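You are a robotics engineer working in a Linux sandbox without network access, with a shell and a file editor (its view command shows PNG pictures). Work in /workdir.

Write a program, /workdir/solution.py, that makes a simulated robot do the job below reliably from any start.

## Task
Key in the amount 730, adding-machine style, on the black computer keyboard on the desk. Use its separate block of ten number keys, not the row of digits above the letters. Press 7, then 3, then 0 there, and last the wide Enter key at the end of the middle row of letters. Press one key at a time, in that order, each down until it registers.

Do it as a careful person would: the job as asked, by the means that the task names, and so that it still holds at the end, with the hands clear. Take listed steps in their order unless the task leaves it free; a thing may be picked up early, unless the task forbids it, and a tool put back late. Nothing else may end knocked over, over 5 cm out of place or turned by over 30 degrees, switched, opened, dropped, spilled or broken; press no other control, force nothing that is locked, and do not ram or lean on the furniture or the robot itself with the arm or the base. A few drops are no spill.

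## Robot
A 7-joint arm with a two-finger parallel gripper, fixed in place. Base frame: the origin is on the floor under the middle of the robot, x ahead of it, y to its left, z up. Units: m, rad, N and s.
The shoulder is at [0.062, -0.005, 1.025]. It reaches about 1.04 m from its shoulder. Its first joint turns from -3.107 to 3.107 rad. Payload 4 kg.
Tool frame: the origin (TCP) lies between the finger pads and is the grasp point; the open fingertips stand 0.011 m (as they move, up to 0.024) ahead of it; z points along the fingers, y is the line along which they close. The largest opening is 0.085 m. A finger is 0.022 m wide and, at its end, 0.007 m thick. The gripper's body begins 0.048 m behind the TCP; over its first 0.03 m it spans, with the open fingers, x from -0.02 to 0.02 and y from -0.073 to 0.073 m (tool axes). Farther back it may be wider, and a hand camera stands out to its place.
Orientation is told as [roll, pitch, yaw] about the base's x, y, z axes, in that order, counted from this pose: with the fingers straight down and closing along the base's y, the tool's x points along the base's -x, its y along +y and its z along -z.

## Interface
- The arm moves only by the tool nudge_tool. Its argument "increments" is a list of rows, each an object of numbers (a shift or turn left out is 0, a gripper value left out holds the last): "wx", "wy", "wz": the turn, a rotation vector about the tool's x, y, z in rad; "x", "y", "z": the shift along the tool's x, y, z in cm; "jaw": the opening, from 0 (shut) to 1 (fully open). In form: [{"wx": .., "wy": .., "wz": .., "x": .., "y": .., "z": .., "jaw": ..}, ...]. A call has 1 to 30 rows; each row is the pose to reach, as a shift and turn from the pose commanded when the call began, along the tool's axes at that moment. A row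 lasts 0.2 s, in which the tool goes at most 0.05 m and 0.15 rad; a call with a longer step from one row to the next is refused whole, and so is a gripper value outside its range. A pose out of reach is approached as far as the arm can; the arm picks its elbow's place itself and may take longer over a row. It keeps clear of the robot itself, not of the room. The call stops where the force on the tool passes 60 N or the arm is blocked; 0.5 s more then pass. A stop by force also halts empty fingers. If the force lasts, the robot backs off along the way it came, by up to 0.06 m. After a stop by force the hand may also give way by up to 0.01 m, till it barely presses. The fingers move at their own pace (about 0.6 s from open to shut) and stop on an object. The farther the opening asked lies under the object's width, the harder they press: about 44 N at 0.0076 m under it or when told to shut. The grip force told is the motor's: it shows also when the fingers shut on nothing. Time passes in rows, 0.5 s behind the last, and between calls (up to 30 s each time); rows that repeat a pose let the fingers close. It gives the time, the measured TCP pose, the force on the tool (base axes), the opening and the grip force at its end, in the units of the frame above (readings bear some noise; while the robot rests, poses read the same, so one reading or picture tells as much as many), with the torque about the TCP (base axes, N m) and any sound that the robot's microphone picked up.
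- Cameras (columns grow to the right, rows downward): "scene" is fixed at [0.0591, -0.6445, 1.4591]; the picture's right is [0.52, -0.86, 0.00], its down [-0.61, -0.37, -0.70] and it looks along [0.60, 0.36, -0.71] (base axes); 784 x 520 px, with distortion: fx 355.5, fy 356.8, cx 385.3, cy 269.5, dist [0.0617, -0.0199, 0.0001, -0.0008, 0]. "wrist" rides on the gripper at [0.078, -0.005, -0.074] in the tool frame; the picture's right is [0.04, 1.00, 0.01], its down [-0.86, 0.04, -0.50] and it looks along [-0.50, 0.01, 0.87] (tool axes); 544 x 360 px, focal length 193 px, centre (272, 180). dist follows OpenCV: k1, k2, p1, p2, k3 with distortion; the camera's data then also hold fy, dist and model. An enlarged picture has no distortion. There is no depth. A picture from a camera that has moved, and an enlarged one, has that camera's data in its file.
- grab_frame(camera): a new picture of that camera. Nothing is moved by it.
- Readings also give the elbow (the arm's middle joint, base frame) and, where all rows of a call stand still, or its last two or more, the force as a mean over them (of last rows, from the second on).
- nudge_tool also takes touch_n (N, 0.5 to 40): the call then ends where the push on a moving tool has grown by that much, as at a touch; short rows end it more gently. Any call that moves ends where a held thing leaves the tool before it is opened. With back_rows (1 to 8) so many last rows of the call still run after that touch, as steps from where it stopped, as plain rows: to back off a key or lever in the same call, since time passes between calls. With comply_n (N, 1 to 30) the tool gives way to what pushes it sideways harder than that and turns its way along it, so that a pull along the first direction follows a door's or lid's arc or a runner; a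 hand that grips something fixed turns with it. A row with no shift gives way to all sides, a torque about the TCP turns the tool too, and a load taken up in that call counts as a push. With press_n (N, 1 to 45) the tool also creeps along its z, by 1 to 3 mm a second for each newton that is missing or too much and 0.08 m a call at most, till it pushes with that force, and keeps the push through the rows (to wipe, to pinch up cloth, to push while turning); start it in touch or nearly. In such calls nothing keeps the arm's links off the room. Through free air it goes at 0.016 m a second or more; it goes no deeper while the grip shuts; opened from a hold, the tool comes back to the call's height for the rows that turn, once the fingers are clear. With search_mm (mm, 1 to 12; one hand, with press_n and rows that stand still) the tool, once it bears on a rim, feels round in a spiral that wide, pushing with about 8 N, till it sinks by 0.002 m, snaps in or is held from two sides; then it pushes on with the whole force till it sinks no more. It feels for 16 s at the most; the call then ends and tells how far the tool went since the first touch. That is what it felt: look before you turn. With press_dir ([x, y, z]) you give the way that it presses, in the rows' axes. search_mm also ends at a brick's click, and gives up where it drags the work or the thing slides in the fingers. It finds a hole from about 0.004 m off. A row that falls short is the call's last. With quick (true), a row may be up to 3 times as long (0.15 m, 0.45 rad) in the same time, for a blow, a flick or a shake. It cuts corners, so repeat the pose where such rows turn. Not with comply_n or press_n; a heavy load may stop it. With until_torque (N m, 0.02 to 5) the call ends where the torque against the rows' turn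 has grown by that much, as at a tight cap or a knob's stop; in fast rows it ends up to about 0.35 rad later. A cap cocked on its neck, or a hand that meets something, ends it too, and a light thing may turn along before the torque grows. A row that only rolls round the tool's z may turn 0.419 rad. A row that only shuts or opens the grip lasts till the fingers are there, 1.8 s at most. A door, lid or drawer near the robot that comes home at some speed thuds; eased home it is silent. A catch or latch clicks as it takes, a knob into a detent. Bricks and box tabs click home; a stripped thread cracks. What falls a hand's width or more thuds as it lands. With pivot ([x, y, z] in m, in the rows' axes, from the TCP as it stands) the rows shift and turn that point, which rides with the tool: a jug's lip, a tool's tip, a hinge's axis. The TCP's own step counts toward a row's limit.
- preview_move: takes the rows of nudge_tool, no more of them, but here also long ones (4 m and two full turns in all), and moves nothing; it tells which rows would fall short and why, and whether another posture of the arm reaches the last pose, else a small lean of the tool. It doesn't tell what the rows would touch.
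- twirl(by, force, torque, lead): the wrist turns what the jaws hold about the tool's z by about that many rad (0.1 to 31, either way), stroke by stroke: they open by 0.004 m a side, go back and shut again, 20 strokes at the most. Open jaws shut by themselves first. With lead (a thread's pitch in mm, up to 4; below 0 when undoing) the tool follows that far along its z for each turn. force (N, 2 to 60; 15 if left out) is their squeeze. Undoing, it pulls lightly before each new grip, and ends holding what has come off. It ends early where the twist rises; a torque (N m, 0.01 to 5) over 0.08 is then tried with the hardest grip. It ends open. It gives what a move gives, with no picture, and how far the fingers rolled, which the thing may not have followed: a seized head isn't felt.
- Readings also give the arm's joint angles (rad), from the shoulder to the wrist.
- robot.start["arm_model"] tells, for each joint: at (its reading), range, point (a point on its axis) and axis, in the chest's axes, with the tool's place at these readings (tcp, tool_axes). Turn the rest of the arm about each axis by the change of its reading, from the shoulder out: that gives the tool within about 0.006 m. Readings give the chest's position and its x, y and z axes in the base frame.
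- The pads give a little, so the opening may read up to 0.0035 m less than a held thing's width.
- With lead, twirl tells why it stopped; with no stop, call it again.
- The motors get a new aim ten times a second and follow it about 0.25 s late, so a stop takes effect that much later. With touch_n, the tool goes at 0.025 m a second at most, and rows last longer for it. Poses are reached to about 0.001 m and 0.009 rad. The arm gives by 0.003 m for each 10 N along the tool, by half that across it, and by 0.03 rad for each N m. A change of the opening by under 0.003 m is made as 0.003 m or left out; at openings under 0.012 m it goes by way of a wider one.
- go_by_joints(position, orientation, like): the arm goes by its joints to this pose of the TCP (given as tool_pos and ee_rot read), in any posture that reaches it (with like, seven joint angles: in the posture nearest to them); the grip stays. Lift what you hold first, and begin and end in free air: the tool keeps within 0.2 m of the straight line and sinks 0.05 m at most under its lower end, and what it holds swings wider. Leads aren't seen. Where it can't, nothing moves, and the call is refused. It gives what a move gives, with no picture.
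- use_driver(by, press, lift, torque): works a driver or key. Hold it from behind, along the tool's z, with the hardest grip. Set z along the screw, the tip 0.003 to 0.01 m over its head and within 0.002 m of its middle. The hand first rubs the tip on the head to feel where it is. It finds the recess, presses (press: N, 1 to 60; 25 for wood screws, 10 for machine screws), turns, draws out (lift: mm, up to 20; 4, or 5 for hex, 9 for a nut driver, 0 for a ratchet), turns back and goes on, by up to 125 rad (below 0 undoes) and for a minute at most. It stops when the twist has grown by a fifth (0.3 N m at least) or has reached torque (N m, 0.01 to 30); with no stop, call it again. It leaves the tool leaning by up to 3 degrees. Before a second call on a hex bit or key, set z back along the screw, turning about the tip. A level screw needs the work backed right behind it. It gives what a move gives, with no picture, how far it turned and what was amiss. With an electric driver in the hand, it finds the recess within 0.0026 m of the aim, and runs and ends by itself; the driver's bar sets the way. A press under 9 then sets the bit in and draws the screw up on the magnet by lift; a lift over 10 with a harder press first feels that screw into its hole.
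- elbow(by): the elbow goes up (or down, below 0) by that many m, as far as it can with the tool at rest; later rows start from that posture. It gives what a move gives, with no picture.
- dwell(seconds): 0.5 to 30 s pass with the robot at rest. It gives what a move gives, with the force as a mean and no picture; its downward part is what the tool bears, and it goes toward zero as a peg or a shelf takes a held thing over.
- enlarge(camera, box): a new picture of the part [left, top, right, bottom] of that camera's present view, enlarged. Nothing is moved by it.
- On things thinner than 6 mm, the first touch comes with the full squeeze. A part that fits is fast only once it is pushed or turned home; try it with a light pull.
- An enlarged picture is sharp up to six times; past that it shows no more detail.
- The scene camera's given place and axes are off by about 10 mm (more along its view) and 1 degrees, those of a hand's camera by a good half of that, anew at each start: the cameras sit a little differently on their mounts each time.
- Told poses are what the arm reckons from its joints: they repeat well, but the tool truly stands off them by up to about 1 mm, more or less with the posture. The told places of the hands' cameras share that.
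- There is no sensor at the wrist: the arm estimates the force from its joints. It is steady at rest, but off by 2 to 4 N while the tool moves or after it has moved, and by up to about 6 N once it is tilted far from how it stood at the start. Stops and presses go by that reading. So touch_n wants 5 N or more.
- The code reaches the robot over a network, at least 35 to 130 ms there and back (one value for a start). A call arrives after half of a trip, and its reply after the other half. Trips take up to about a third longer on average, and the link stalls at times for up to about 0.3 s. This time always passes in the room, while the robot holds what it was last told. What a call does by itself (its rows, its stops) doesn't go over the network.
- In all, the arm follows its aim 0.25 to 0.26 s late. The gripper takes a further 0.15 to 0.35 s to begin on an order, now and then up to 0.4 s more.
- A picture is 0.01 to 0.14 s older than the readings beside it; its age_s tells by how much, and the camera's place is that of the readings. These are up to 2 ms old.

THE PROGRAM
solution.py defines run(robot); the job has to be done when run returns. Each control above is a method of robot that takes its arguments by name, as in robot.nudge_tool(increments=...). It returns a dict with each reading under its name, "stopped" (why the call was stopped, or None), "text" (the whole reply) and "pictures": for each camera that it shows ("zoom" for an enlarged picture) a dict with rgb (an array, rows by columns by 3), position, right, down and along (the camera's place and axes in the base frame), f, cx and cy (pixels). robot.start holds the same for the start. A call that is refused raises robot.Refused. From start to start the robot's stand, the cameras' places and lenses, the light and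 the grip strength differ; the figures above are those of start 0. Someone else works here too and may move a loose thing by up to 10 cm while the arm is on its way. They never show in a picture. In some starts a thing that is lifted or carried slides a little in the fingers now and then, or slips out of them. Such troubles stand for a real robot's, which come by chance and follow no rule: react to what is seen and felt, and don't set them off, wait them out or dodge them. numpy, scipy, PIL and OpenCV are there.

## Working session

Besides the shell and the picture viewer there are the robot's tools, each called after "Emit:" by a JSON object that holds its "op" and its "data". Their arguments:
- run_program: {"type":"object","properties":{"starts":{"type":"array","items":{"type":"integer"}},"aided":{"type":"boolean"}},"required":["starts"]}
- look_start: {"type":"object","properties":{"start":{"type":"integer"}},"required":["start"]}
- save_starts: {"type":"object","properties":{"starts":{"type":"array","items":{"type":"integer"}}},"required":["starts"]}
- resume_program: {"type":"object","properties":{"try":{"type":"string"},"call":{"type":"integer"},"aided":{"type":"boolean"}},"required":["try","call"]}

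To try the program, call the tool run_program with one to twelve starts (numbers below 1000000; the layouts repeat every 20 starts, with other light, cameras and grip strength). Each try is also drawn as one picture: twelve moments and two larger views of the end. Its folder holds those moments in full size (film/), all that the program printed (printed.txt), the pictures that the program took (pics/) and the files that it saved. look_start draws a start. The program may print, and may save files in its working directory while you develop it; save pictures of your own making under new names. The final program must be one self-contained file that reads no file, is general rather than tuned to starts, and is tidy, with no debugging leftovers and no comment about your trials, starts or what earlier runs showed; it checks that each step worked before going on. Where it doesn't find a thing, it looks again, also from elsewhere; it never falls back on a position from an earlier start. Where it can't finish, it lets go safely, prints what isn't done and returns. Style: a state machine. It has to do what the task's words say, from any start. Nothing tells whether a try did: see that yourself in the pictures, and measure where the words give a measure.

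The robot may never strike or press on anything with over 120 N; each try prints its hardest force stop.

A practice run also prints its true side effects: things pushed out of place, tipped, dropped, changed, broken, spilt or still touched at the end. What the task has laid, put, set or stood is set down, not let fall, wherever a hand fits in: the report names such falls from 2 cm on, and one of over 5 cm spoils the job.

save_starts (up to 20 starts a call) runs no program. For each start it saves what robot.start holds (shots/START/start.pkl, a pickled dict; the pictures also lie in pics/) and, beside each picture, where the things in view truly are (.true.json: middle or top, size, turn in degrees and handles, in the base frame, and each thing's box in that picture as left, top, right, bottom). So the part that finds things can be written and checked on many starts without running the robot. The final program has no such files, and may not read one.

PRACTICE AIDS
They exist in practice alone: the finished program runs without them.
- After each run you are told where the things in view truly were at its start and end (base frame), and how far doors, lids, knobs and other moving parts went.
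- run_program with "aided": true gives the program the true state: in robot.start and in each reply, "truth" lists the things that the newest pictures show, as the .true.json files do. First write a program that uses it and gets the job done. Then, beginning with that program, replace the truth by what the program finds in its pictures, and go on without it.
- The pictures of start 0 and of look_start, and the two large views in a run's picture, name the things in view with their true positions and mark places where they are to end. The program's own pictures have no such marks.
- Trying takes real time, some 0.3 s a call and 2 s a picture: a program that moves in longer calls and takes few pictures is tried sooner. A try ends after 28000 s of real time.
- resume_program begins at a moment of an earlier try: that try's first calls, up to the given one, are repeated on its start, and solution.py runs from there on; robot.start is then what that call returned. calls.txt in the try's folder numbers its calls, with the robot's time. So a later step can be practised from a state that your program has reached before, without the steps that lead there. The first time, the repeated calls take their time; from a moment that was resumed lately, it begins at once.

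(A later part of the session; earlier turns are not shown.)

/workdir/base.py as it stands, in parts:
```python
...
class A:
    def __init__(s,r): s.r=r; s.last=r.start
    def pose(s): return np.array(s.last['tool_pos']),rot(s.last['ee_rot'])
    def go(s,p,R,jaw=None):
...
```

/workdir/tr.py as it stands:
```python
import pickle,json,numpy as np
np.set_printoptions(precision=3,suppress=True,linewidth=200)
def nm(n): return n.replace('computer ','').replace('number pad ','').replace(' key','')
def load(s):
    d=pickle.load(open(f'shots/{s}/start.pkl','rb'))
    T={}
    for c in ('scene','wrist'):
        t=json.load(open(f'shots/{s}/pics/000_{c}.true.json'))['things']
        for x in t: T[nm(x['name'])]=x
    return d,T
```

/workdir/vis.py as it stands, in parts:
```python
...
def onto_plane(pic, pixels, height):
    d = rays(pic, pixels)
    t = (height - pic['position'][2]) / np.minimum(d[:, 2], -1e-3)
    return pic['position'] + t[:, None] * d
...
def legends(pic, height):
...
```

```bash
cd /workdir; cat > solution.py <<'E'
"""Key in 7, 3, 0 on the keyboard's number block, then Enter.

The hand camera finds the keyboard by the pattern of its white key legends.
Views from several sides give both the keyboard's place and the error in the
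camera's told mounting. The shut fingertips then tap one key at a time, and
each tap has to give exactly one click.

    PREPARE -> SEARCH -> MEASURE -> (LOOK -> PRESS) for each key -> WITHDRAW
"""
from dataclasses import dataclass, replace
from enum import Enum, auto

import cv2
import numpy as np
from scipy.optimize import least_squares
from scipy.spatial import cKDTree
from scipy.spatial.transform import Rotation

UP = np.array([0.0, 0.0, 1.0])

# The key layout, in metres. A place on the keyboard is a complex number: real
# to the typist's right, imaginary away from the typist, 0 at the block's 7.
PITCH = 0.0209
LETTER_PITCH = 0.0195
BLOCK = {digit: PITCH * complex(column, -row)
         for row, digits in enumerate(("789", "456", "123", "0"))
         for column, digit in enumerate(digits)}
LETTERS = [complex(-0.2718 + 0.00545 * row + LETTER_PITCH * column, -PITCH * row)
           for row, count in enumerate((10, 10, 9, 7)) for column in range(count)]
LEGENDS = np.array(list(BLOCK.values()) + LETTERS)
ENTER = complex(-0.0671, -2 * PITCH)

# The shut fingertips are longer than a key, so each aim lies a few millimetres
# toward the sides on which that key has no neighbour.
SEQUENCE = (
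    ("7", BLOCK["7"] + complex(-0.002, 0.004)),
    ("3", BLOCK["3"] + complex(0.002, -0.004)),
    ("0", BLOCK["0"] + complex(0.0, -0.004)),
    ("Enter", ENTER + complex(0.003, -0.002)),
)

USUAL_DESK_HEIGHT = 0.75    # only sets the size of legend that the search expects
FINGERTIP = 0.023           # the shut fingertips stand this far ahead of the TCP
HOVER_GAP = 0.035           # fingertips over the keys when moving across them
PRESS_GAP = 0.012           # fingertips over the key when a tap begins
PRESS_STROKE = 0.026        # longest way down in a tap
PRESS_FORCES = (7.0, 11.0, 16.0)    # N, for the first and any further taps on a key
SEARCH_HEIGHT = 1.06
SEARCH_RADIUS = 0.42

# Search poses: (x, y of the TCP, yaw, forward lean), angles in degrees.
SEARCH_POSES = ((0.42, 0.0, -30, 25), (0.50, -0.10, -40, 20), (0.50, 0.12, -25, 25),
                (0.42, 0.0, -75, 25), (0.42, 0.0, 30, 25))
# Measuring views: (place looked at, distance, turn from the typist's heading, lean).
MEASURING_VIEWS = ((-0.06 - 0.03j, 0.26, 0, 15), (-0.02 - 0.03j, 0.21, -75, 0),
                   (-0.02 - 0.03j, 0.21, -40, 25), (-0.03 - 0.03j, 0.22, -70, 20),
                   (-0.03 - 0.03j, 0.17, 0, 0))
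# Views taken before each key; the later ones serve if the first shows no keyboard.
CHECKING_VIEWS = ((-0.03 - 0.03j, 0.17, 0, 0), (-0.04 - 0.03j, 0.24, -15, 15))


class Trouble(Exception):
    """The job cannot go on."""


# --------------------------------------------------------------------- geometry

def tool_axes(roll, pitch, yaw):
    """The tool's axes, as columns, for an orientation as the robot tells it."""
    return Rotation.from_euler("xyz", [roll, pitch, yaw]).as_matrix() @ np.diag([-1.0, 1.0, -1.0])


@dataclass(frozen=True)
class Camera:
    """A pinhole camera; the columns of axes are its right, down and along."""
    position: np.ndarray
    axes: np.ndarray
    focal: float
    centre: np.ndarray

    @classmethod
    def of(cls, picture):
        axes = np.column_stack([picture["right"], picture["down"], picture["along"]])
        return cls(np.asarray(picture["position"], float), axes, picture["f"],
                   np.array([picture["cx"], picture["cy"]]))

    def corrected(self, mount_error):
        """The camera after a shift and a turn, six numbers in its own axes."""
        return replace(self, position=self.position + self.axes @ mount_error[:3],
                       axes=self.axes @ Rotation.from_rotvec(mount_error[3:]).as_matrix())

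    def project(self, points):
        local = (points - self.position) @ self.axes
        return self.centre + self.focal * local[..., :2] / local[..., 2:]

    def onto_plane(self, pixels, height):
        """Where the rays through these pixels meet a level plane."""
        flat = (np.asarray(pixels, float) - self.centre) / self.focal
        rays = np.column_stack([flat, np.ones(len(flat))]) @ self.axes.T
        reach = (height - self.position[2]) / np.minimum(rays[:, 2], -1e-3)
        return self.position + reach[:, None] * rays


@dataclass(frozen=True)
class Keyboard:
    """The layout's origin on the key tops, the heading of its rows, and its size."""
    origin: np.ndarray
    angle: float
    scale: float = 1.0

    @property
    def facing(self):
        """The heading in which the typist looks."""
        return self.angle + np.pi / 2

    def locate(self, places):
        """Base-frame points of places on the layout."""
        flat = np.asarray(places) * self.scale * np.exp(1j * self.angle)
        return self.origin + np.stack([flat.real, flat.imag, np.zeros_like(flat.real)], axis=-1)

    def distance_to(self, other):
        """The farthest that a key of the job lies from its place on the other keyboard."""
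        aims = [aim for _, aim in SEQUENCE]
        return np.linalg.norm(self.locate(aims) - other.locate(aims), axis=1).max()


@dataclass(frozen=True)
class Sighting:
    """Legends recognised in one picture, and the keyboard that they alone suggest."""
    camera: Camera
    places: np.ndarray
    pixels: np.ndarray
    keyboard: Keyboard


# ----------------------------------------------------------------------- vision

def find_marks(rgb, camera, height):
    """Middles of legend-sized bright marks on dark ground, as x + iy on a level plane."""
    grey = cv2.GaussianBlur(rgb.min(axis=2).astype(np.float32), (0, 0), 0.6)
    rows, columns = grey.shape
    middle = camera.onto_plane([[columns / 2, rows / 2]], height)[0]
    pixels_per_m = camera.focal / ((middle - camera.position) @ camera.axes[:, 2])
    size = int(np.clip(0.012 * pixels_per_m, 7, 61)) | 1
    kernel = np.ones((size, size), np.uint8)
    ground = cv2.morphologyEx(grey, cv2.MORPH_OPEN, kernel)
    lift = grey - ground
    peak = cv2.dilate(lift, kernel)
    mask = (lift > 0.5 * peak) & (peak > 18) & (peak > 0.6 * ground)
    outlines, _ = cv2.findContours(mask.astype(np.uint8), cv2.RETR_LIST, cv2.CHAIN_APPROX_NONE)

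    marks = []
    for outline in outlines:
        pixels = outline[:, 0]
        is_hole = cv2.contourArea(outline, oriented=True) > 0
        is_cut = pixels.min() < 1 or (pixels.max(axis=0) > (columns - 2, rows - 2)).any()
        if len(pixels) < 4 or is_hole or is_cut:
            continue
        millimetres = 1000 * camera.onto_plane(pixels, height)[:, :2]
        (x, y), radius = cv2.minEnclosingCircle(millimetres.astype(np.float32))
        if 3.0 < radius < 10.0:
            marks.append(complex(x, y) / 1000)
    return np.array(marks)


def nearest(tree, points):
    """Distance to, and index of, the mark nearest to each complex point."""
    return tree.query(np.stack([points.real, points.imag], axis=-1))


def fit_similarity(places, marks):
    """Complex gain and offset for which gain * places + offset best fits the marks."""
    spread = places - places.mean()
    gain = np.vdot(spread, marks - marks.mean()) / np.vdot(spread, spread)
    return gain, marks.mean() - gain * places.mean()


def block_guesses(marks, tree):
    """Gains and offsets that lay most of the number block onto marks."""
    block = LEGENDS[:len(BLOCK)]
    spans = marks[None, :] - marks[:, None]
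    for first, second in ("09", "73", "19"):
        gains = spans / (BLOCK[second] - BLOCK[first])
        starts, ends = np.nonzero((abs(gains) > 0.75) & (abs(gains) < 1.35))
        gains = gains[starts, ends]
        offsets = marks[starts] - gains * BLOCK[first]
        misses, _ = nearest(tree, gains[:, None] * block + offsets[:, None])
        good = (misses < 0.004).sum(axis=1) >= 8
        yield from zip(gains[good], offsets[good])


def match_layout(marks):
    """Lay the layout onto the marks: (places, their marks), or None if it fits nowhere."""
    if len(marks) < len(BLOCK):
        return None
    tree = cKDTree(np.column_stack([marks.real, marks.imag]))
    best = None
    for gain, offset in block_guesses(marks, tree):
        # Grow the fit from the block out over the letters.
        for reach, tolerance in ((0.08, 0.004), (0.15, 0.005), (0.22, 0.005), (1.0, 0.004), (1.0, 0.003)):
            misses, index = nearest(tree, gain * LEGENDS + offset)
            hit = (misses < tolerance * abs(gain)) & (abs(LEGENDS) < reach)
            if hit.sum() < 6:
                break
            gain, offset = fit_similarity(LEGENDS[hit], marks[index[hit]])
        digits, letters = hit[:len(BLOCK)].sum(), hit[len(BLOCK):].sum()
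        if digits < len(BLOCK) and (digits < 8 or letters < 10):
            continue
        # The block stands apart: a patch of letters has legends all round it.
        others = (np.delete(marks, index[hit]) - offset) / gain
        crowd = (abs(others[:, None] - LEGENDS[:len(BLOCK)]).min(axis=1) < 1.2 * PITCH).sum()
        if (crowd <= 2 or letters >= 20) and (best is None or hit.sum() > len(best[0])):
            best = LEGENDS[hit], marks[index[hit]]
    return best


def recognise(picture, height, mount_error):
    """The Sighting in a picture, or None; height is a rough one of the key tops."""
    told = Camera.of(picture)
    camera = told.corrected(mount_error)
    match = match_layout(find_marks(picture["rgb"], camera, height))
    if match is None:
        return None
    places, marks = match
    gain, offset = fit_similarity(places, marks)
    # The layout's apparent size tells how far along the rays it lies.
    origin = camera.position + (np.array([offset.real, offset.imag, height]) - camera.position) / abs(gain)
    pixels = camera.project(np.column_stack([marks.real, marks.imag, np.full(len(marks), height)]))
    return Sighting(told, places, pixels, Keyboard(origin, float(np.angle(gain))))


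def misfit(sighting, keyboard, mount_error):
    """How far each seen legend lies from where it should, in metres across the view."""
    camera = sighting.camera.corrected(mount_error)
    distance = np.linalg.norm(sighting.keyboard.origin - sighting.camera.position)
    errors = camera.project(keyboard.locate(sighting.places)) - sighting.pixels
    return errors.ravel() * distance / camera.focal


def fit_views(sightings):
    """Keyboard and camera mounting error that explain all sightings, and the worst view's RMS."""
    def unpack(values):
        return Keyboard(values[:3], values[3], values[4]), values[5:]

    def residuals(values):
        keyboard, mount_error = unpack(values)
        seen = [misfit(sighting, keyboard, mount_error) / 0.001 for sighting in sightings]
        expected = [[(keyboard.scale - 1) / 0.02], mount_error[:3] / 0.006, mount_error[3:] / 0.01]
        return np.concatenate(seen + expected)

    guess = sightings[-1].keyboard
    values = np.concatenate([guess.origin, [guess.angle, 1.0], np.zeros(6)])
    keyboard, mount_error = unpack(least_squares(residuals, values, loss="soft_l1", x_scale=0.01).x)
    worst = max(np.sqrt(np.mean(misfit(sighting, keyboard, mount_error) ** 2)) for sighting in sightings)
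    return keyboard, mount_error, worst


def refit(sighting, keyboard, mount_error):
    """The keyboard shifted and turned on the desk so as to fit a new sighting."""
    points = sighting.camera.corrected(mount_error).onto_plane(sighting.pixels, keyboard.origin[2])
    marks = points[:, 0] + 1j * points[:, 1]
    angle = float(np.angle(fit_similarity(sighting.places, marks)[0]))
    offset = marks.mean() - keyboard.scale * np.exp(1j * angle) * sighting.places.mean()
    return Keyboard(np.array([offset.real, offset.imag, keyboard.origin[2]]), angle, keyboard.scale)


# -------------------------------------------------------------------------- arm

class Arm:
    """Moves and pictures in base-frame terms."""

    def __init__(self, robot):
        self.robot = robot
        self.reading = robot.start
        picture = robot.start["pictures"]["wrist"]
        camera = Camera.of(picture)
        self.picture_size = np.array(picture["rgb"].shape[1::-1])
        self.camera_in_tool = replace(camera, position=self.axes.T @ (camera.position - self.position),
                                      axes=self.axes.T @ camera.axes)

    @property
    def position(self):
        return np.array(self.reading["tool_pos"])

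    @property
    def axes(self):
        return tool_axes(*self.reading["ee_rot"])

    def clicks(self):
        """How many clicks were heard during the last call."""
        return str(self.reading.get("heard", "")).count("click")

    def is_at(self, position, axes, within):
        turn = Rotation.from_matrix(self.axes.T @ axes).magnitude()
        return np.linalg.norm(position - self.position) < within and turn < 0.015 + 5 * within

    def move(self, position, axes, within=0.01):
        """Go straight to a pose with the fingers shut; True if the tool got there."""
        for _ in range(3):
            shift = self.axes.T @ (position - self.position)
            turn = Rotation.from_matrix(self.axes.T @ axes).as_rotvec()
            count = int(max(np.linalg.norm(shift) / 0.025, np.linalg.norm(turn) / 0.1)) + 1
            parts = [min(row / count, 1.0) for row in range(1, min(count + 2, 30) + 1)]
            rows = [dict(zip(("x", "y", "z", "wx", "wy", "wz", "jaw"),
                             [*(100 * part * shift).tolist(), *(part * turn).tolist(), 0.0]))
                    for part in parts]
            self.reading = self.robot.nudge_tool(increments=rows)
            if self.reading["stopped"]:
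                raise Trouble(f"the arm was stopped on its way ({self.reading['stopped']})")
            if self.is_at(position, axes, within):
                return True
        return False

    def reposture(self, position, yaw, lean):
        """Go by the joints to a pose in free air, ending with the elbow up and the wrist unwound."""
        heading = np.arctan2(position[1], position[0])
        wrist_roll = (yaw - heading) % (2 * np.pi) - np.pi
        self.reading = self.robot.go_by_joints(
            position=position.tolist(), orientation=[0.0, float(-lean), float(yaw)],
            like=[float(heading), 0.3, 0.0, 1.6, 0.0, 1.0, float(wrist_roll)])
        if self.reading["stopped"]:
            raise Trouble(f"the arm was stopped on its way ({self.reading['stopped']})")

    def tap(self, force):
        """Go down slowly until the push has grown by force, and rise again in the same call."""
        steps = round(PRESS_STROKE / 0.001)
        depths = [0.001 * step for step in range(1, steps + 1)]
        depths += [PRESS_STROKE - 0.012, PRESS_STROKE - HOVER_GAP]
        self.reading = self.robot.nudge_tool(increments=[{"z": 100 * depth} for depth in depths],
                                             touch_n=force, back_rows=2)

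    def enlarged(self, centre, zoom):
        """An enlarged hand-camera picture round a pixel of the plain one."""
        size = self.picture_size / zoom
        corner = np.clip(centre - size / 2, 0, self.picture_size - size)
        box = [int(edge) for edge in (*corner, *(corner + size))]
        return self.robot.enlarge(camera="wrist", box=box)["pictures"]["zoom"]


# ---------------------------------------------------------------- state machine

class State(Enum):
    PREPARE = auto()
    SEARCH = auto()
    MEASURE = auto()
    LOOK = auto()
    PRESS = auto()
    WITHDRAW = auto()
    END = auto()


class Job:
    """Each state is a method that does one step, checks it and returns the next state."""

    MAX_SEARCHES = 8
    MAX_MEASURINGS = 5

    def __init__(self, robot):
        self.robot = robot
        self.arm = Arm(robot)
        self.keyboard = None
        self.mount_error = np.zeros(6)
        self.searches = 0
        self.measurings = 0
        self.keys_done = 0
        self.taps = 0
        self.problem = None

    def run(self):
        steps = {State.PREPARE: self.prepare, State.SEARCH: self.search, State.MEASURE: self.measure,
                 State.LOOK: self.look, State.PRESS: self.press, State.WITHDRAW: self.withdraw}
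        state = State.PREPARE
        while state is not State.END:
            try:
                state = steps[state]()
            except (Trouble, self.robot.Refused) as error:
                self.problem = self.problem or str(error)
                state = State.END if state is State.WITHDRAW else State.WITHDRAW
        self.report()

    def prepare(self):
        """Rise, shut the fingers and swing to the free air in front of the robot."""
        arm = self.arm
        x, y, z = arm.position
        arm.move(np.array([x, y, max(z, SEARCH_HEIGHT)]), arm.axes)
        swing = Rotation.from_rotvec(-np.arctan2(y, x) * UP).as_matrix()
        arm.move(np.array([SEARCH_RADIUS, 0.0, SEARCH_HEIGHT]), swing @ arm.axes)
        if arm.reading["gripper_width"] > 0.003:
            raise Trouble("the fingers did not shut")
        return State.SEARCH

    def search(self):
        """Look over the desk from the next search pose."""
        if self.searches == self.MAX_SEARCHES:
            raise Trouble("the keyboard was not found")
        x, y, yaw, lean = SEARCH_POSES[self.searches % len(SEARCH_POSES)]
        self.searches += 1
        position = np.array([x, y, SEARCH_HEIGHT])
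        if not self.arm.is_at(position, self.arm.axes, 0.01):
            self.arm.move(position, self.arm.axes)
        try:
            self.arm.reposture(position, np.radians(yaw), np.radians(lean))
        except self.robot.Refused:
            return State.SEARCH
        for across in (0.5, 0.25, 0.75):
            picture = self.arm.enlarged(self.arm.picture_size * (across, 0.38), 2.0)
            sighting = recognise(picture, USUAL_DESK_HEIGHT, self.mount_error)
            if sighting and len(sighting.places) >= 20:
                self.keyboard = sighting.keyboard
                return State.MEASURE
        return State.SEARCH

    def measure(self):
        """Fit the keyboard and the camera's mounting to views from several sides."""
        if self.measurings == self.MAX_MEASURINGS:
            raise Trouble("the keyboard's place could not be measured well enough")
        self.measurings += 1
        sightings = []
        for view in MEASURING_VIEWS:
            sighting = self.view(*view)
            if sighting:
                sightings.append(sighting)
                self.keyboard = sighting.keyboard
            elif not sightings:
                return State.SEARCH
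        if len(sightings) < len(MEASURING_VIEWS) - 1:
            return State.MEASURE
        keyboard, mount_error, worst = fit_views(sightings)
        if worst > 0.0015:
            return State.MEASURE
        self.keyboard, self.mount_error = keyboard, mount_error
        return State.LOOK

    def look(self):
        """Make sure that the keyboard still lies where it was measured."""
        for view in CHECKING_VIEWS:
            sighting = self.view(*view)
            if sighting:
                seen = refit(sighting, self.keyboard, self.mount_error)
                if seen.distance_to(self.keyboard) < 0.002:
                    return State.PRESS
                self.keyboard = seen
                return State.MEASURE
        return State.SEARCH

    def press(self):
        """Tap the next key and count the clicks."""
        arm = self.arm
        name, aim = SEQUENCE[self.keys_done]
        touching = self.keyboard.locate(aim) + FINGERTIP * UP
        axes = tool_axes(0.0, 0.0, self.keyboard.facing)
        if not (arm.move(touching + HOVER_GAP * UP, axes, within=0.003)
                and arm.move(touching + PRESS_GAP * UP, axes, within=0.0015)):
            raise Trouble(f"the {name} key is out of reach")
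        arm.tap(PRESS_FORCES[self.taps])
        self.taps += 1
        clicks = arm.clicks()
        arm.move(touching + HOVER_GAP * UP, axes)
        clicks += arm.clicks()

        if clicks > 1:
            raise Trouble(f"{clicks} clicks were heard on the {name} key, so the entry is wrong")
        if clicks == 0:
            if self.taps == len(PRESS_FORCES):
                raise Trouble(f"the {name} key did not register")
            return State.LOOK
        print(f"{name} registered")
        self.keys_done += 1
        self.taps = 0
        return State.WITHDRAW if self.keys_done == len(SEQUENCE) else State.LOOK

    def withdraw(self):
        """Lift the hand and draw it back from the keyboard."""
        if self.keyboard is not None:
            arm = self.arm
            above = np.append(arm.position[:2], max(arm.position[2], self.keyboard.origin[2] + 0.08))
            arm.move(above, arm.axes)
            ahead = np.array([np.cos(self.keyboard.facing), np.sin(self.keyboard.facing), 0.0])
            clear = np.append((above - 0.12 * ahead)[:2], self.keyboard.origin[2] + 0.22)
            arm.move(clear, arm.axes)
        return State.END

    def view(self, place, distance, turn, lean):
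        """Point the hand camera at a place on the keyboard; the Sighting there, or None."""
        arm, camera = self.arm, self.arm.camera_in_tool
        axes = tool_axes(0.0, -np.radians(lean), self.keyboard.facing + np.radians(turn))
        # The line of sight passes beside the fingers, in the tool's axes.
        sight = distance * np.array([-np.sin(np.radians(13)), 0.0, np.cos(np.radians(13))])
        arm.move(self.keyboard.locate(place) - axes @ (camera.position + sight), axes)
        picture = arm.enlarged(camera.project(camera.position + sight), 1.7)
        return recognise(picture, self.keyboard.origin[2], self.mount_error)

    def report(self):
        missing = [name for name, _ in SEQUENCE[self.keys_done:]]
        if missing:
            print(f"Not done: {', '.join(missing)} not keyed in, because {self.problem}.")
        elif self.problem:
            print(f"730 and Enter are keyed in, but the hand may not be clear: {self.problem}.")
        else:
            print("Done: 730 and Enter are keyed in, and the hand is clear.")


def run(robot):
    Job(robot).run()
E
cp solution.py main.py
cat > devtail.py <<'E'


# ---- practice-only logging
import pickle as _pk, time as _t
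class _Spy:
    def __init__(s, r): s.r=r; s.start=r.start; s.Refused=r.Refused; s.log=[]
    def __getattr__(s, n):
        f=getattr(s.r,n)
        def g(**k):
            out=f(**k); s.log.append((n,k,out)); return out
        return g
_fit=fit_views; _fits=[]
def fit_views(s):
    o=_fit(s); _fits.append((o[0].origin,o[0].angle,o[0].scale,o[1],o[2]))
    print('fit',np.round(o[0].origin,4),round(np.degrees(o[0].angle),2),round(o[0].scale,4),np.round(o[1]*1000,1),round(o[2]*1000,2),[len(x.places) for x in s]); return o
def run(robot):
    s=_Spy(robot)
    try: Job(s).run()
    finally: _pk.dump(dict(start=robot.start,log=s.log,fits=_fits),open('log.pkl','wb'))
E
cat main.py devtail.py > solution.py
python3 - <<'E'
import pickle,numpy as np,time
from main import *
log=pickle.load(open('runs/003_start0/log.pkl','rb'))
P=[list(r['pictures'].values())[0] for a,r in log]
S=[]
for p in P:
    t=time.time(); s=recognise(p,0.75,np.zeros(6))
    print(s and (len(s.places),s.keyboard),time.time()-t)
    if s:S.append(s)
print(fit_views(S))
from tr import load
for i in range(20):
    d,T=load(i); s=recognise(d['pictures']['wrist'],0.75,np.zeros(6))
    print(i,s and (len(s.places),np.round(s.keyboard.origin-T['7']['handles'][0],3),round(np.degrees(s.keyboard.facing))))
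E
```

```text
(14, Keyboard(origin=array([ 0.67622237, -0.14375118,  0.7603846 ]), angle=-2.2900717163804942, scale=1.0)) 0.0281980037689209
(46, Keyboard(origin=array([ 0.67642514, -0.14227682,  0.7595188 ]), angle=-2.2886241927474122, scale=1.0)) 0.016211271286010742
(46, Keyboard(origin=array([ 0.67823128, -0.14225301,  0.75872756]), angle=-2.289775053499024, scale=1.0)) 0.015848636627197266
(46, Keyboard(origin=array([ 0.67834867, -0.14209972,  0.75898425]), angle=-2.290133995439107, scale=1.0)) 0.019012928009033203
(28, Keyboard(origin=array([ 0.67821714, -0.14242481,  0.75644544]), angle=-2.2892685979180634, scale=1.0)) 0.014726638793945312
None 0.009428739547729492
(Keyboard(origin=array([ 0.67998703, -0.142372  ,  0.7600912 ]), angle=np.float64(-2.2878945752218516), scale=np.float64(1.013442259435121)), array([ 0.00126704,  0.00293125, -0.00367263,  0.0017562 ,  0.00355449,
       -0.00072178]), np.float64(0.0008350642545178963))
0 None
1 None
2 (18, array([-0.007, -0.003,  0.009]), -44)
3 (39, array([-0.006,  0.004,  0.003]), -49)
4 None
5 (31, array([-0.006,  0.004,  0.002]), -41)
6 None
7 (42, array([-0.002, -0.005,  0.006]), -38)
8 None
9 (10, array([ 0.006, -0.002,  0.003]), -44)
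10 (46, array([-0.   ,  0.007,  0.006]), -47)
11 None
12 (22, array([-0.007,  0.001,  0.015]), -48)
13 (23, array([-0.006,  0.006, -0.004]), -50)
14 (45, array([-0.001, -0.001, -0.002]), -40)
15 None
16 None
17 (19, array([ 0.   ,  0.008, -0.007]), -41)
18 (27, array([ 0.001, -0.006,  0.001]), -40)
19 (25, array([-0.002, -0.007, -0.004]), -39)
```

Emit:
{"op": "run_program", "data": {"starts": [0,11,1]}}

```text
start 0: the program ran to its end; ended at 71 s after 40 calls; force stops 0; side effects: none; picture: runs/007_start0/film.png
truly, at the start (base frame, m): computer number pad 7 key middle [0.678, -0.142, 0.757], slid to -0.0 (shut 0.0, open 0.003); computer number pad 3 key middle [0.619, -0.146, 0.757], slid to -0.0 (shut 0.0, open 0.003); computer number pad 0 key middle [0.63, -0.101, 0.757], slid to -0.0 (shut 0.0, open 0.003); computer enter key middle [0.69, -0.064, 0.757], slid to -0.0 (shut 0.0, open 0.003); computer space key middle [0.735, 0.056, 0.757], slid to -0.0 (shut 0.0, open 0.003)
truly, at the end (base frame, m): computer number pad 7 key middle [0.678, -0.142, 0.757], slid to -0.0 (shut 0.0, open 0.003); computer number pad 3 key middle [0.619, -0.146, 0.757], slid to -0.0 (shut 0.0, open 0.003); computer number pad 0 key middle [0.63, -0.101, 0.757], slid to -0.0 (shut 0.0, open 0.003); computer enter key middle [0.69, -0.064, 0.757], slid to -0.0 (shut 0.0, open 0.003); computer m key middle [0.722, 0.004, 0.757], slid to -0.0 (shut 0.0, open 0.003); computer l key middle [0.715, -0.036, 0.757], slid to -0.0 (shut 0.0, open 0.003); computer k key middle [0.728, -0.021, 0.757], slid to -0.0 (shut 0.0, open 0.003); computer number pad 1 key middle [0.646, -0.115, 0.757], slid to -0.0 (shut 0.0, open 0.003); computer n key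 middle [0.735, 0.019, 0.757], slid to -0.0 (shut 0.0, open 0.003); computer keyboard middle [0.718, -0.028, 0.747], turned -131.0 degrees; computer space key middle [0.735, 0.056, 0.757], slid to -0.0 (shut 0.0, open 0.003); computer p key middle [0.722, -0.06, 0.757], slid to -0.0 (shut 0.0, open 0.003); computer j key middle [0.742, -0.005, 0.757], slid to -0.0 (shut 0.0, open 0.003); computer number pad 2 key middle [0.632, -0.13, 0.757], slid to -0.0 (shut 0.0, open 0.003); computer o key middle [0.735, -0.045, 0.757], slid to -0.0 (shut 0.0, open 0.003); computer b key middle [0.748, 0.034, 0.757], slid to -0.0 (shut 0.0, open 0.003)
truly, parts that move: computer number pad 7 key slides from 0 (shut) to 3 (open) mm: -0 at the start, -0 to -0 on the way, -0 at the end; computer number pad 3 key slides from 0 (shut) to 3 (open) mm: -0 at the start, -0 to -0 on the way, -0 at the end; computer number pad 0 key slides from 0 (shut) to 3 (open) mm: -0 at the start, -0 to -0 on the way, -0 at the end; computer enter key slides from 0 (shut) to 3 (open) mm: -0 at the start, -0 to -0 on the way, -0 at the end; computer space key slides from 0 (shut) to 3 (open) mm: -0 at the start, -0 to -0 on the way, -0 at the end; laptop lid turns from 0 (shut) to 112 (open) degrees: -0 at the start, -0 to -0 on the way, -0 at the end; computer number pad 2 key slides from 0 (shut) to 3 (open) mm: -0 at the start, -0 to -0 on the way, -0 at the end; computer number pad 1 key slides from 0 (shut) to 3 (open) mm: -0 at the start, -0 to -0 on the way, -0 at the end
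fit [ 0.6784 -0.1421  0.7599] -130.61 1.0058 [ 0.   1.8 -3.3  4.4  5.5 -9.7] 0.55 [44, 12, 19, 15, 22]
7 registered
3 registered
0 registered
Enter registered
Done: 730 and Enter are keyed in, and the hand is clear.

start 11: the program ran to its end; ended at 98 s after 52 calls; force stops 0; side effects: none; picture: runs/007_start11/film.png
truly, at the start (base frame, m): computer number pad 7 key middle [0.764, -0.108, 0.763], slid to -0.0 (shut 0.0, open 0.003); computer number pad 3 key middle [0.704, -0.113, 0.763], slid to -0.0 (shut 0.0, open 0.003); computer number pad 0 key middle [0.716, -0.068, 0.763], slid to -0.0 (shut 0.0, open 0.003); computer enter key middle [0.775, -0.03, 0.763], slid to -0.0 (shut 0.0, open 0.003); microphone lead plug middle [0.429, -0.231, 0.753], turned -132.0 degrees; cream tube middle [0.576, -0.265, 0.835], turned -116.0 degrees; club pass middle [0.474, -0.345, 0.746], turned -121.0 degrees; library card middle [0.475, -0.352, 0.747], turned -103.0 degrees; microphone lead middle [0.524, -0.338, 0.749]; lid middle [0.56, -0.474, 0.864], turned -111.0 degrees; cream tube cap middle [0.576, -0.265, 0.757], turned -116.0 degrees; monitor power key middle [0.645, -0.376, 0.878], slid to -0.0 (shut 0.0, open 0.003); laptop lid middle [0.495, -0.05, 0.764], turned to -0.0 degrees (shut 0.0, open 112.0); display cable plug middle [0.577, -0.151, 0.753], turned -132.0 degrees; laptop middle [0.498, -0.052, 0.752], turned -132.0 degrees; vitamin bottle middle [0.56, -0.474, 0.808], turned -111.0 degrees
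truly, at the end (base frame, m): computer number pad 7 key middle [0.764, -0.108, 0.763], slid to -0.0 (shut 0.0, open 0.003); computer number pad 3 key middle [0.704, -0.113, 0.763], slid to -0.0 (shut 0.0, open 0.003); computer number pad 0 key middle [0.716, -0.068, 0.763], slid to -0.0 (shut 0.0, open 0.003); computer enter key middle [0.775, -0.03, 0.763], slid to -0.0 (shut 0.0, open 0.003); computer m key middle [0.806, 0.038, 0.763], slid to -0.0 (shut 0.0, open 0.003); computer l key middle [0.8, -0.001, 0.763], slid to -0.0 (shut 0.0, open 0.003); computer k key middle [0.813, 0.014, 0.763], slid to -0.0 (shut 0.0, open 0.003); computer number pad 1 key middle [0.732, -0.081, 0.763], slid to -0.0 (shut 0.0, open 0.003); computer n key middle [0.819, 0.053, 0.763], slid to -0.0 (shut 0.0, open 0.003); computer keyboard middle [0.802, 0.006, 0.753], turned -130.0 degrees; computer space key middle [0.819, 0.09, 0.763], slid to -0.0 (shut 0.0, open 0.003); computer p key middle [0.807, -0.026, 0.763], slid to -0.0 (shut 0.0, open 0.003); computer j key middle [0.826, 0.029, 0.763], slid to -0.0 (shut 0.0, open 0.003); computer number pad 2 key middle [0.718, -0.097, 0.763], slid to -0.0 (shut 0.0, open 0.003); computer o key middle [0.82, -0.01, 0.763], slid to -0.0 (shut 0.0, open 0.003); computer b key middle [0.832, 0.069, 0.763], slid to -0.0 (shut 0.0, open 0.003)
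truly, parts that move: computer number pad 7 key slides from 0 (shut) to 3 (open) mm: -0 at the start, -0 to -0 on the way, -0 at the end; computer number pad 3 key slides from 0 (shut) to 3 (open) mm: -0 at the start, -0 to -0 on the way, -0 at the end; computer number pad 0 key slides from 0 (shut) to 3 (open) mm: -0 at the start, -0 to -0 on the way, -0 at the end; computer enter key slides from 0 (shut) to 3 (open) mm: -0 at the start, -0 to -0 on the way, -0 at the end; monitor power key slides from 0 (shut) to 3 (open) mm: -0 at the start, -0 to -0 on the way, -0 at the end; laptop lid turns from 0 (shut) to 112 (open) degrees: -0 at the start, -0 to -0 on the way, -0 at the end; computer number pad 2 key slides from 0 (shut) to 3 (open) mm: -0 at the start, -0 to -0 on the way, -0 at the end; computer number pad 1 key slides from 0 (shut) to 3 (open) mm: -0 at the start, -0 to -0 on the way, -0 at the end
fit [ 0.7638 -0.1082  0.7661] -129.77 1.0072 [ -0.    1.7  -0.5  -5.1   3.2 -14.6] 0.54 [36, 12, 17, 15, 18]
7 registered
3 registered
0 registered
Enter registered
Done: 730 and Enter are keyed in, and the hand is clear.

start 1: the program ran to its end; ended at 87 s after 42 calls; force stops 0; side effects: none; picture: runs/007_start1/film.png
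truly, at the start (base frame, m): computer number pad 7 key middle [0.722, -0.237, 0.76], slid to -0.0 (shut 0.0, open 0.003); computer number pad 3 key middle [0.663, -0.234, 0.76], slid to -0.0 (shut 0.0, open 0.003); computer number pad 0 key middle [0.68, -0.19, 0.76], slid to -0.0 (shut 0.0, open 0.003); computer enter key middle [0.744, -0.161, 0.76], slid to -0.0 (shut 0.0, open 0.003); microphone lead plug middle [0.374, -0.315, 0.75], turned -140.0 degrees; library card middle [0.404, -0.442, 0.744], turned -111.0 degrees; club pass middle [0.405, -0.435, 0.744], turned -129.0 degrees; microphone lead middle [0.434, -0.452, 0.747]; lid middle [0.474, -0.574, 0.857], turned -119.0 degrees; cream tube middle [0.51, -0.364, 0.831], turned -123.0 degrees; vitamin bottle middle [0.474, -0.574, 0.803], turned -119.0 degrees; monitor power key middle [0.571, -0.487, 0.875], slid to -0.0 (shut 0.0, open 0.003); cream tube cap middle [0.51, -0.364, 0.754], turned -123.0 degrees; microphone middle [0.565, -0.558, 0.991], turned -138.0 degrees; display cable plug middle [0.531, -0.256, 0.75], turned -140.0 degrees; laptop lid middle [0.463, -0.145, 0.761], turned to -0.0 degrees (shut 0.0, open 112.0)
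truly, at the end (base frame, m): computer number pad 7 key middle [0.722, -0.237, 0.76], slid to -0.0 (shut 0.0, open 0.003); computer number pad 3 key middle [0.663, -0.234, 0.76], slid to -0.0 (shut 0.0, open 0.003); computer number pad 0 key middle [0.68, -0.19, 0.76], slid to -0.0 (shut 0.0, open 0.003); computer enter key middle [0.744, -0.161, 0.76], slid to -0.0 (shut 0.0, open 0.003); computer m key middle [0.783, -0.097, 0.76], slid to -0.0 (shut 0.0, open 0.003); computer l key middle [0.772, -0.135, 0.76], slid to -0.0 (shut 0.0, open 0.003); computer k key middle [0.786, -0.122, 0.76], slid to -0.0 (shut 0.0, open 0.003); computer number pad 1 key middle [0.694, -0.206, 0.76], slid to -0.0 (shut 0.0, open 0.003); computer n key middle [0.798, -0.083, 0.76], slid to -0.0 (shut 0.0, open 0.003); computer keyboard middle [0.775, -0.128, 0.751], turned -138.0 degrees; computer space key middle [0.802, -0.047, 0.76], slid to -0.0 (shut 0.0, open 0.003); computer p key middle [0.775, -0.16, 0.76], slid to -0.0 (shut 0.0, open 0.003); computer j key middle [0.801, -0.108, 0.76], slid to -0.0 (shut 0.0, open 0.003); computer number pad 2 key middle [0.678, -0.22, 0.76], slid to -0.0 (shut 0.0, open 0.003); computer o key middle [0.79, -0.147, 0.76], slid to -0.0 (shut 0.0, open 0.003); computer b key middle [0.812, -0.07, 0.76], slid to -0.0 (shut 0.0, open 0.003)
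truly, parts that move: computer number pad 7 key slides from 0 (shut) to 3 (open) mm: -0 at the start, -0 to -0 on the way, -0 at the end; computer number pad 3 key slides from 0 (shut) to 3 (open) mm: -0 at the start, -0 to -0 on the way, -0 at the end; computer number pad 0 key slides from 0 (shut) to 3 (open) mm: -0 at the start, -0 to -0 on the way, -0 at the end; computer enter key slides from 0 (shut) to 3 (open) mm: -0 at the start, -0 to -0 on the way, -0 at the end; monitor power key slides from 0 (shut) to 3 (open) mm: -0 at the start, -0 to -0 on the way, -0 at the end; laptop lid turns from 0 (shut) to 112 (open) degrees: -0 at the start, -0 to -0 on the way, -0 at the end; computer l key slides from 0 (shut) to 3 (open) mm: -0 at the start, -0 to -0 on the way, -0 at the end; computer p key slides from 0 (shut) to 3 (open) mm: -0 at the start, -0 to -0 on the way, -0 at the end
fit [ 0.7223 -0.2371  0.7633] -137.31 1.0093 [ -3.7  -3.7  -6.1  -6.2  -4.2 -13.8] 0.53 [42, 15, 19, 17, 21]
7 registered
3 registered
0 registered
Enter registered
Done: 730 and Enter are keyed in, and the hand is clear.
```

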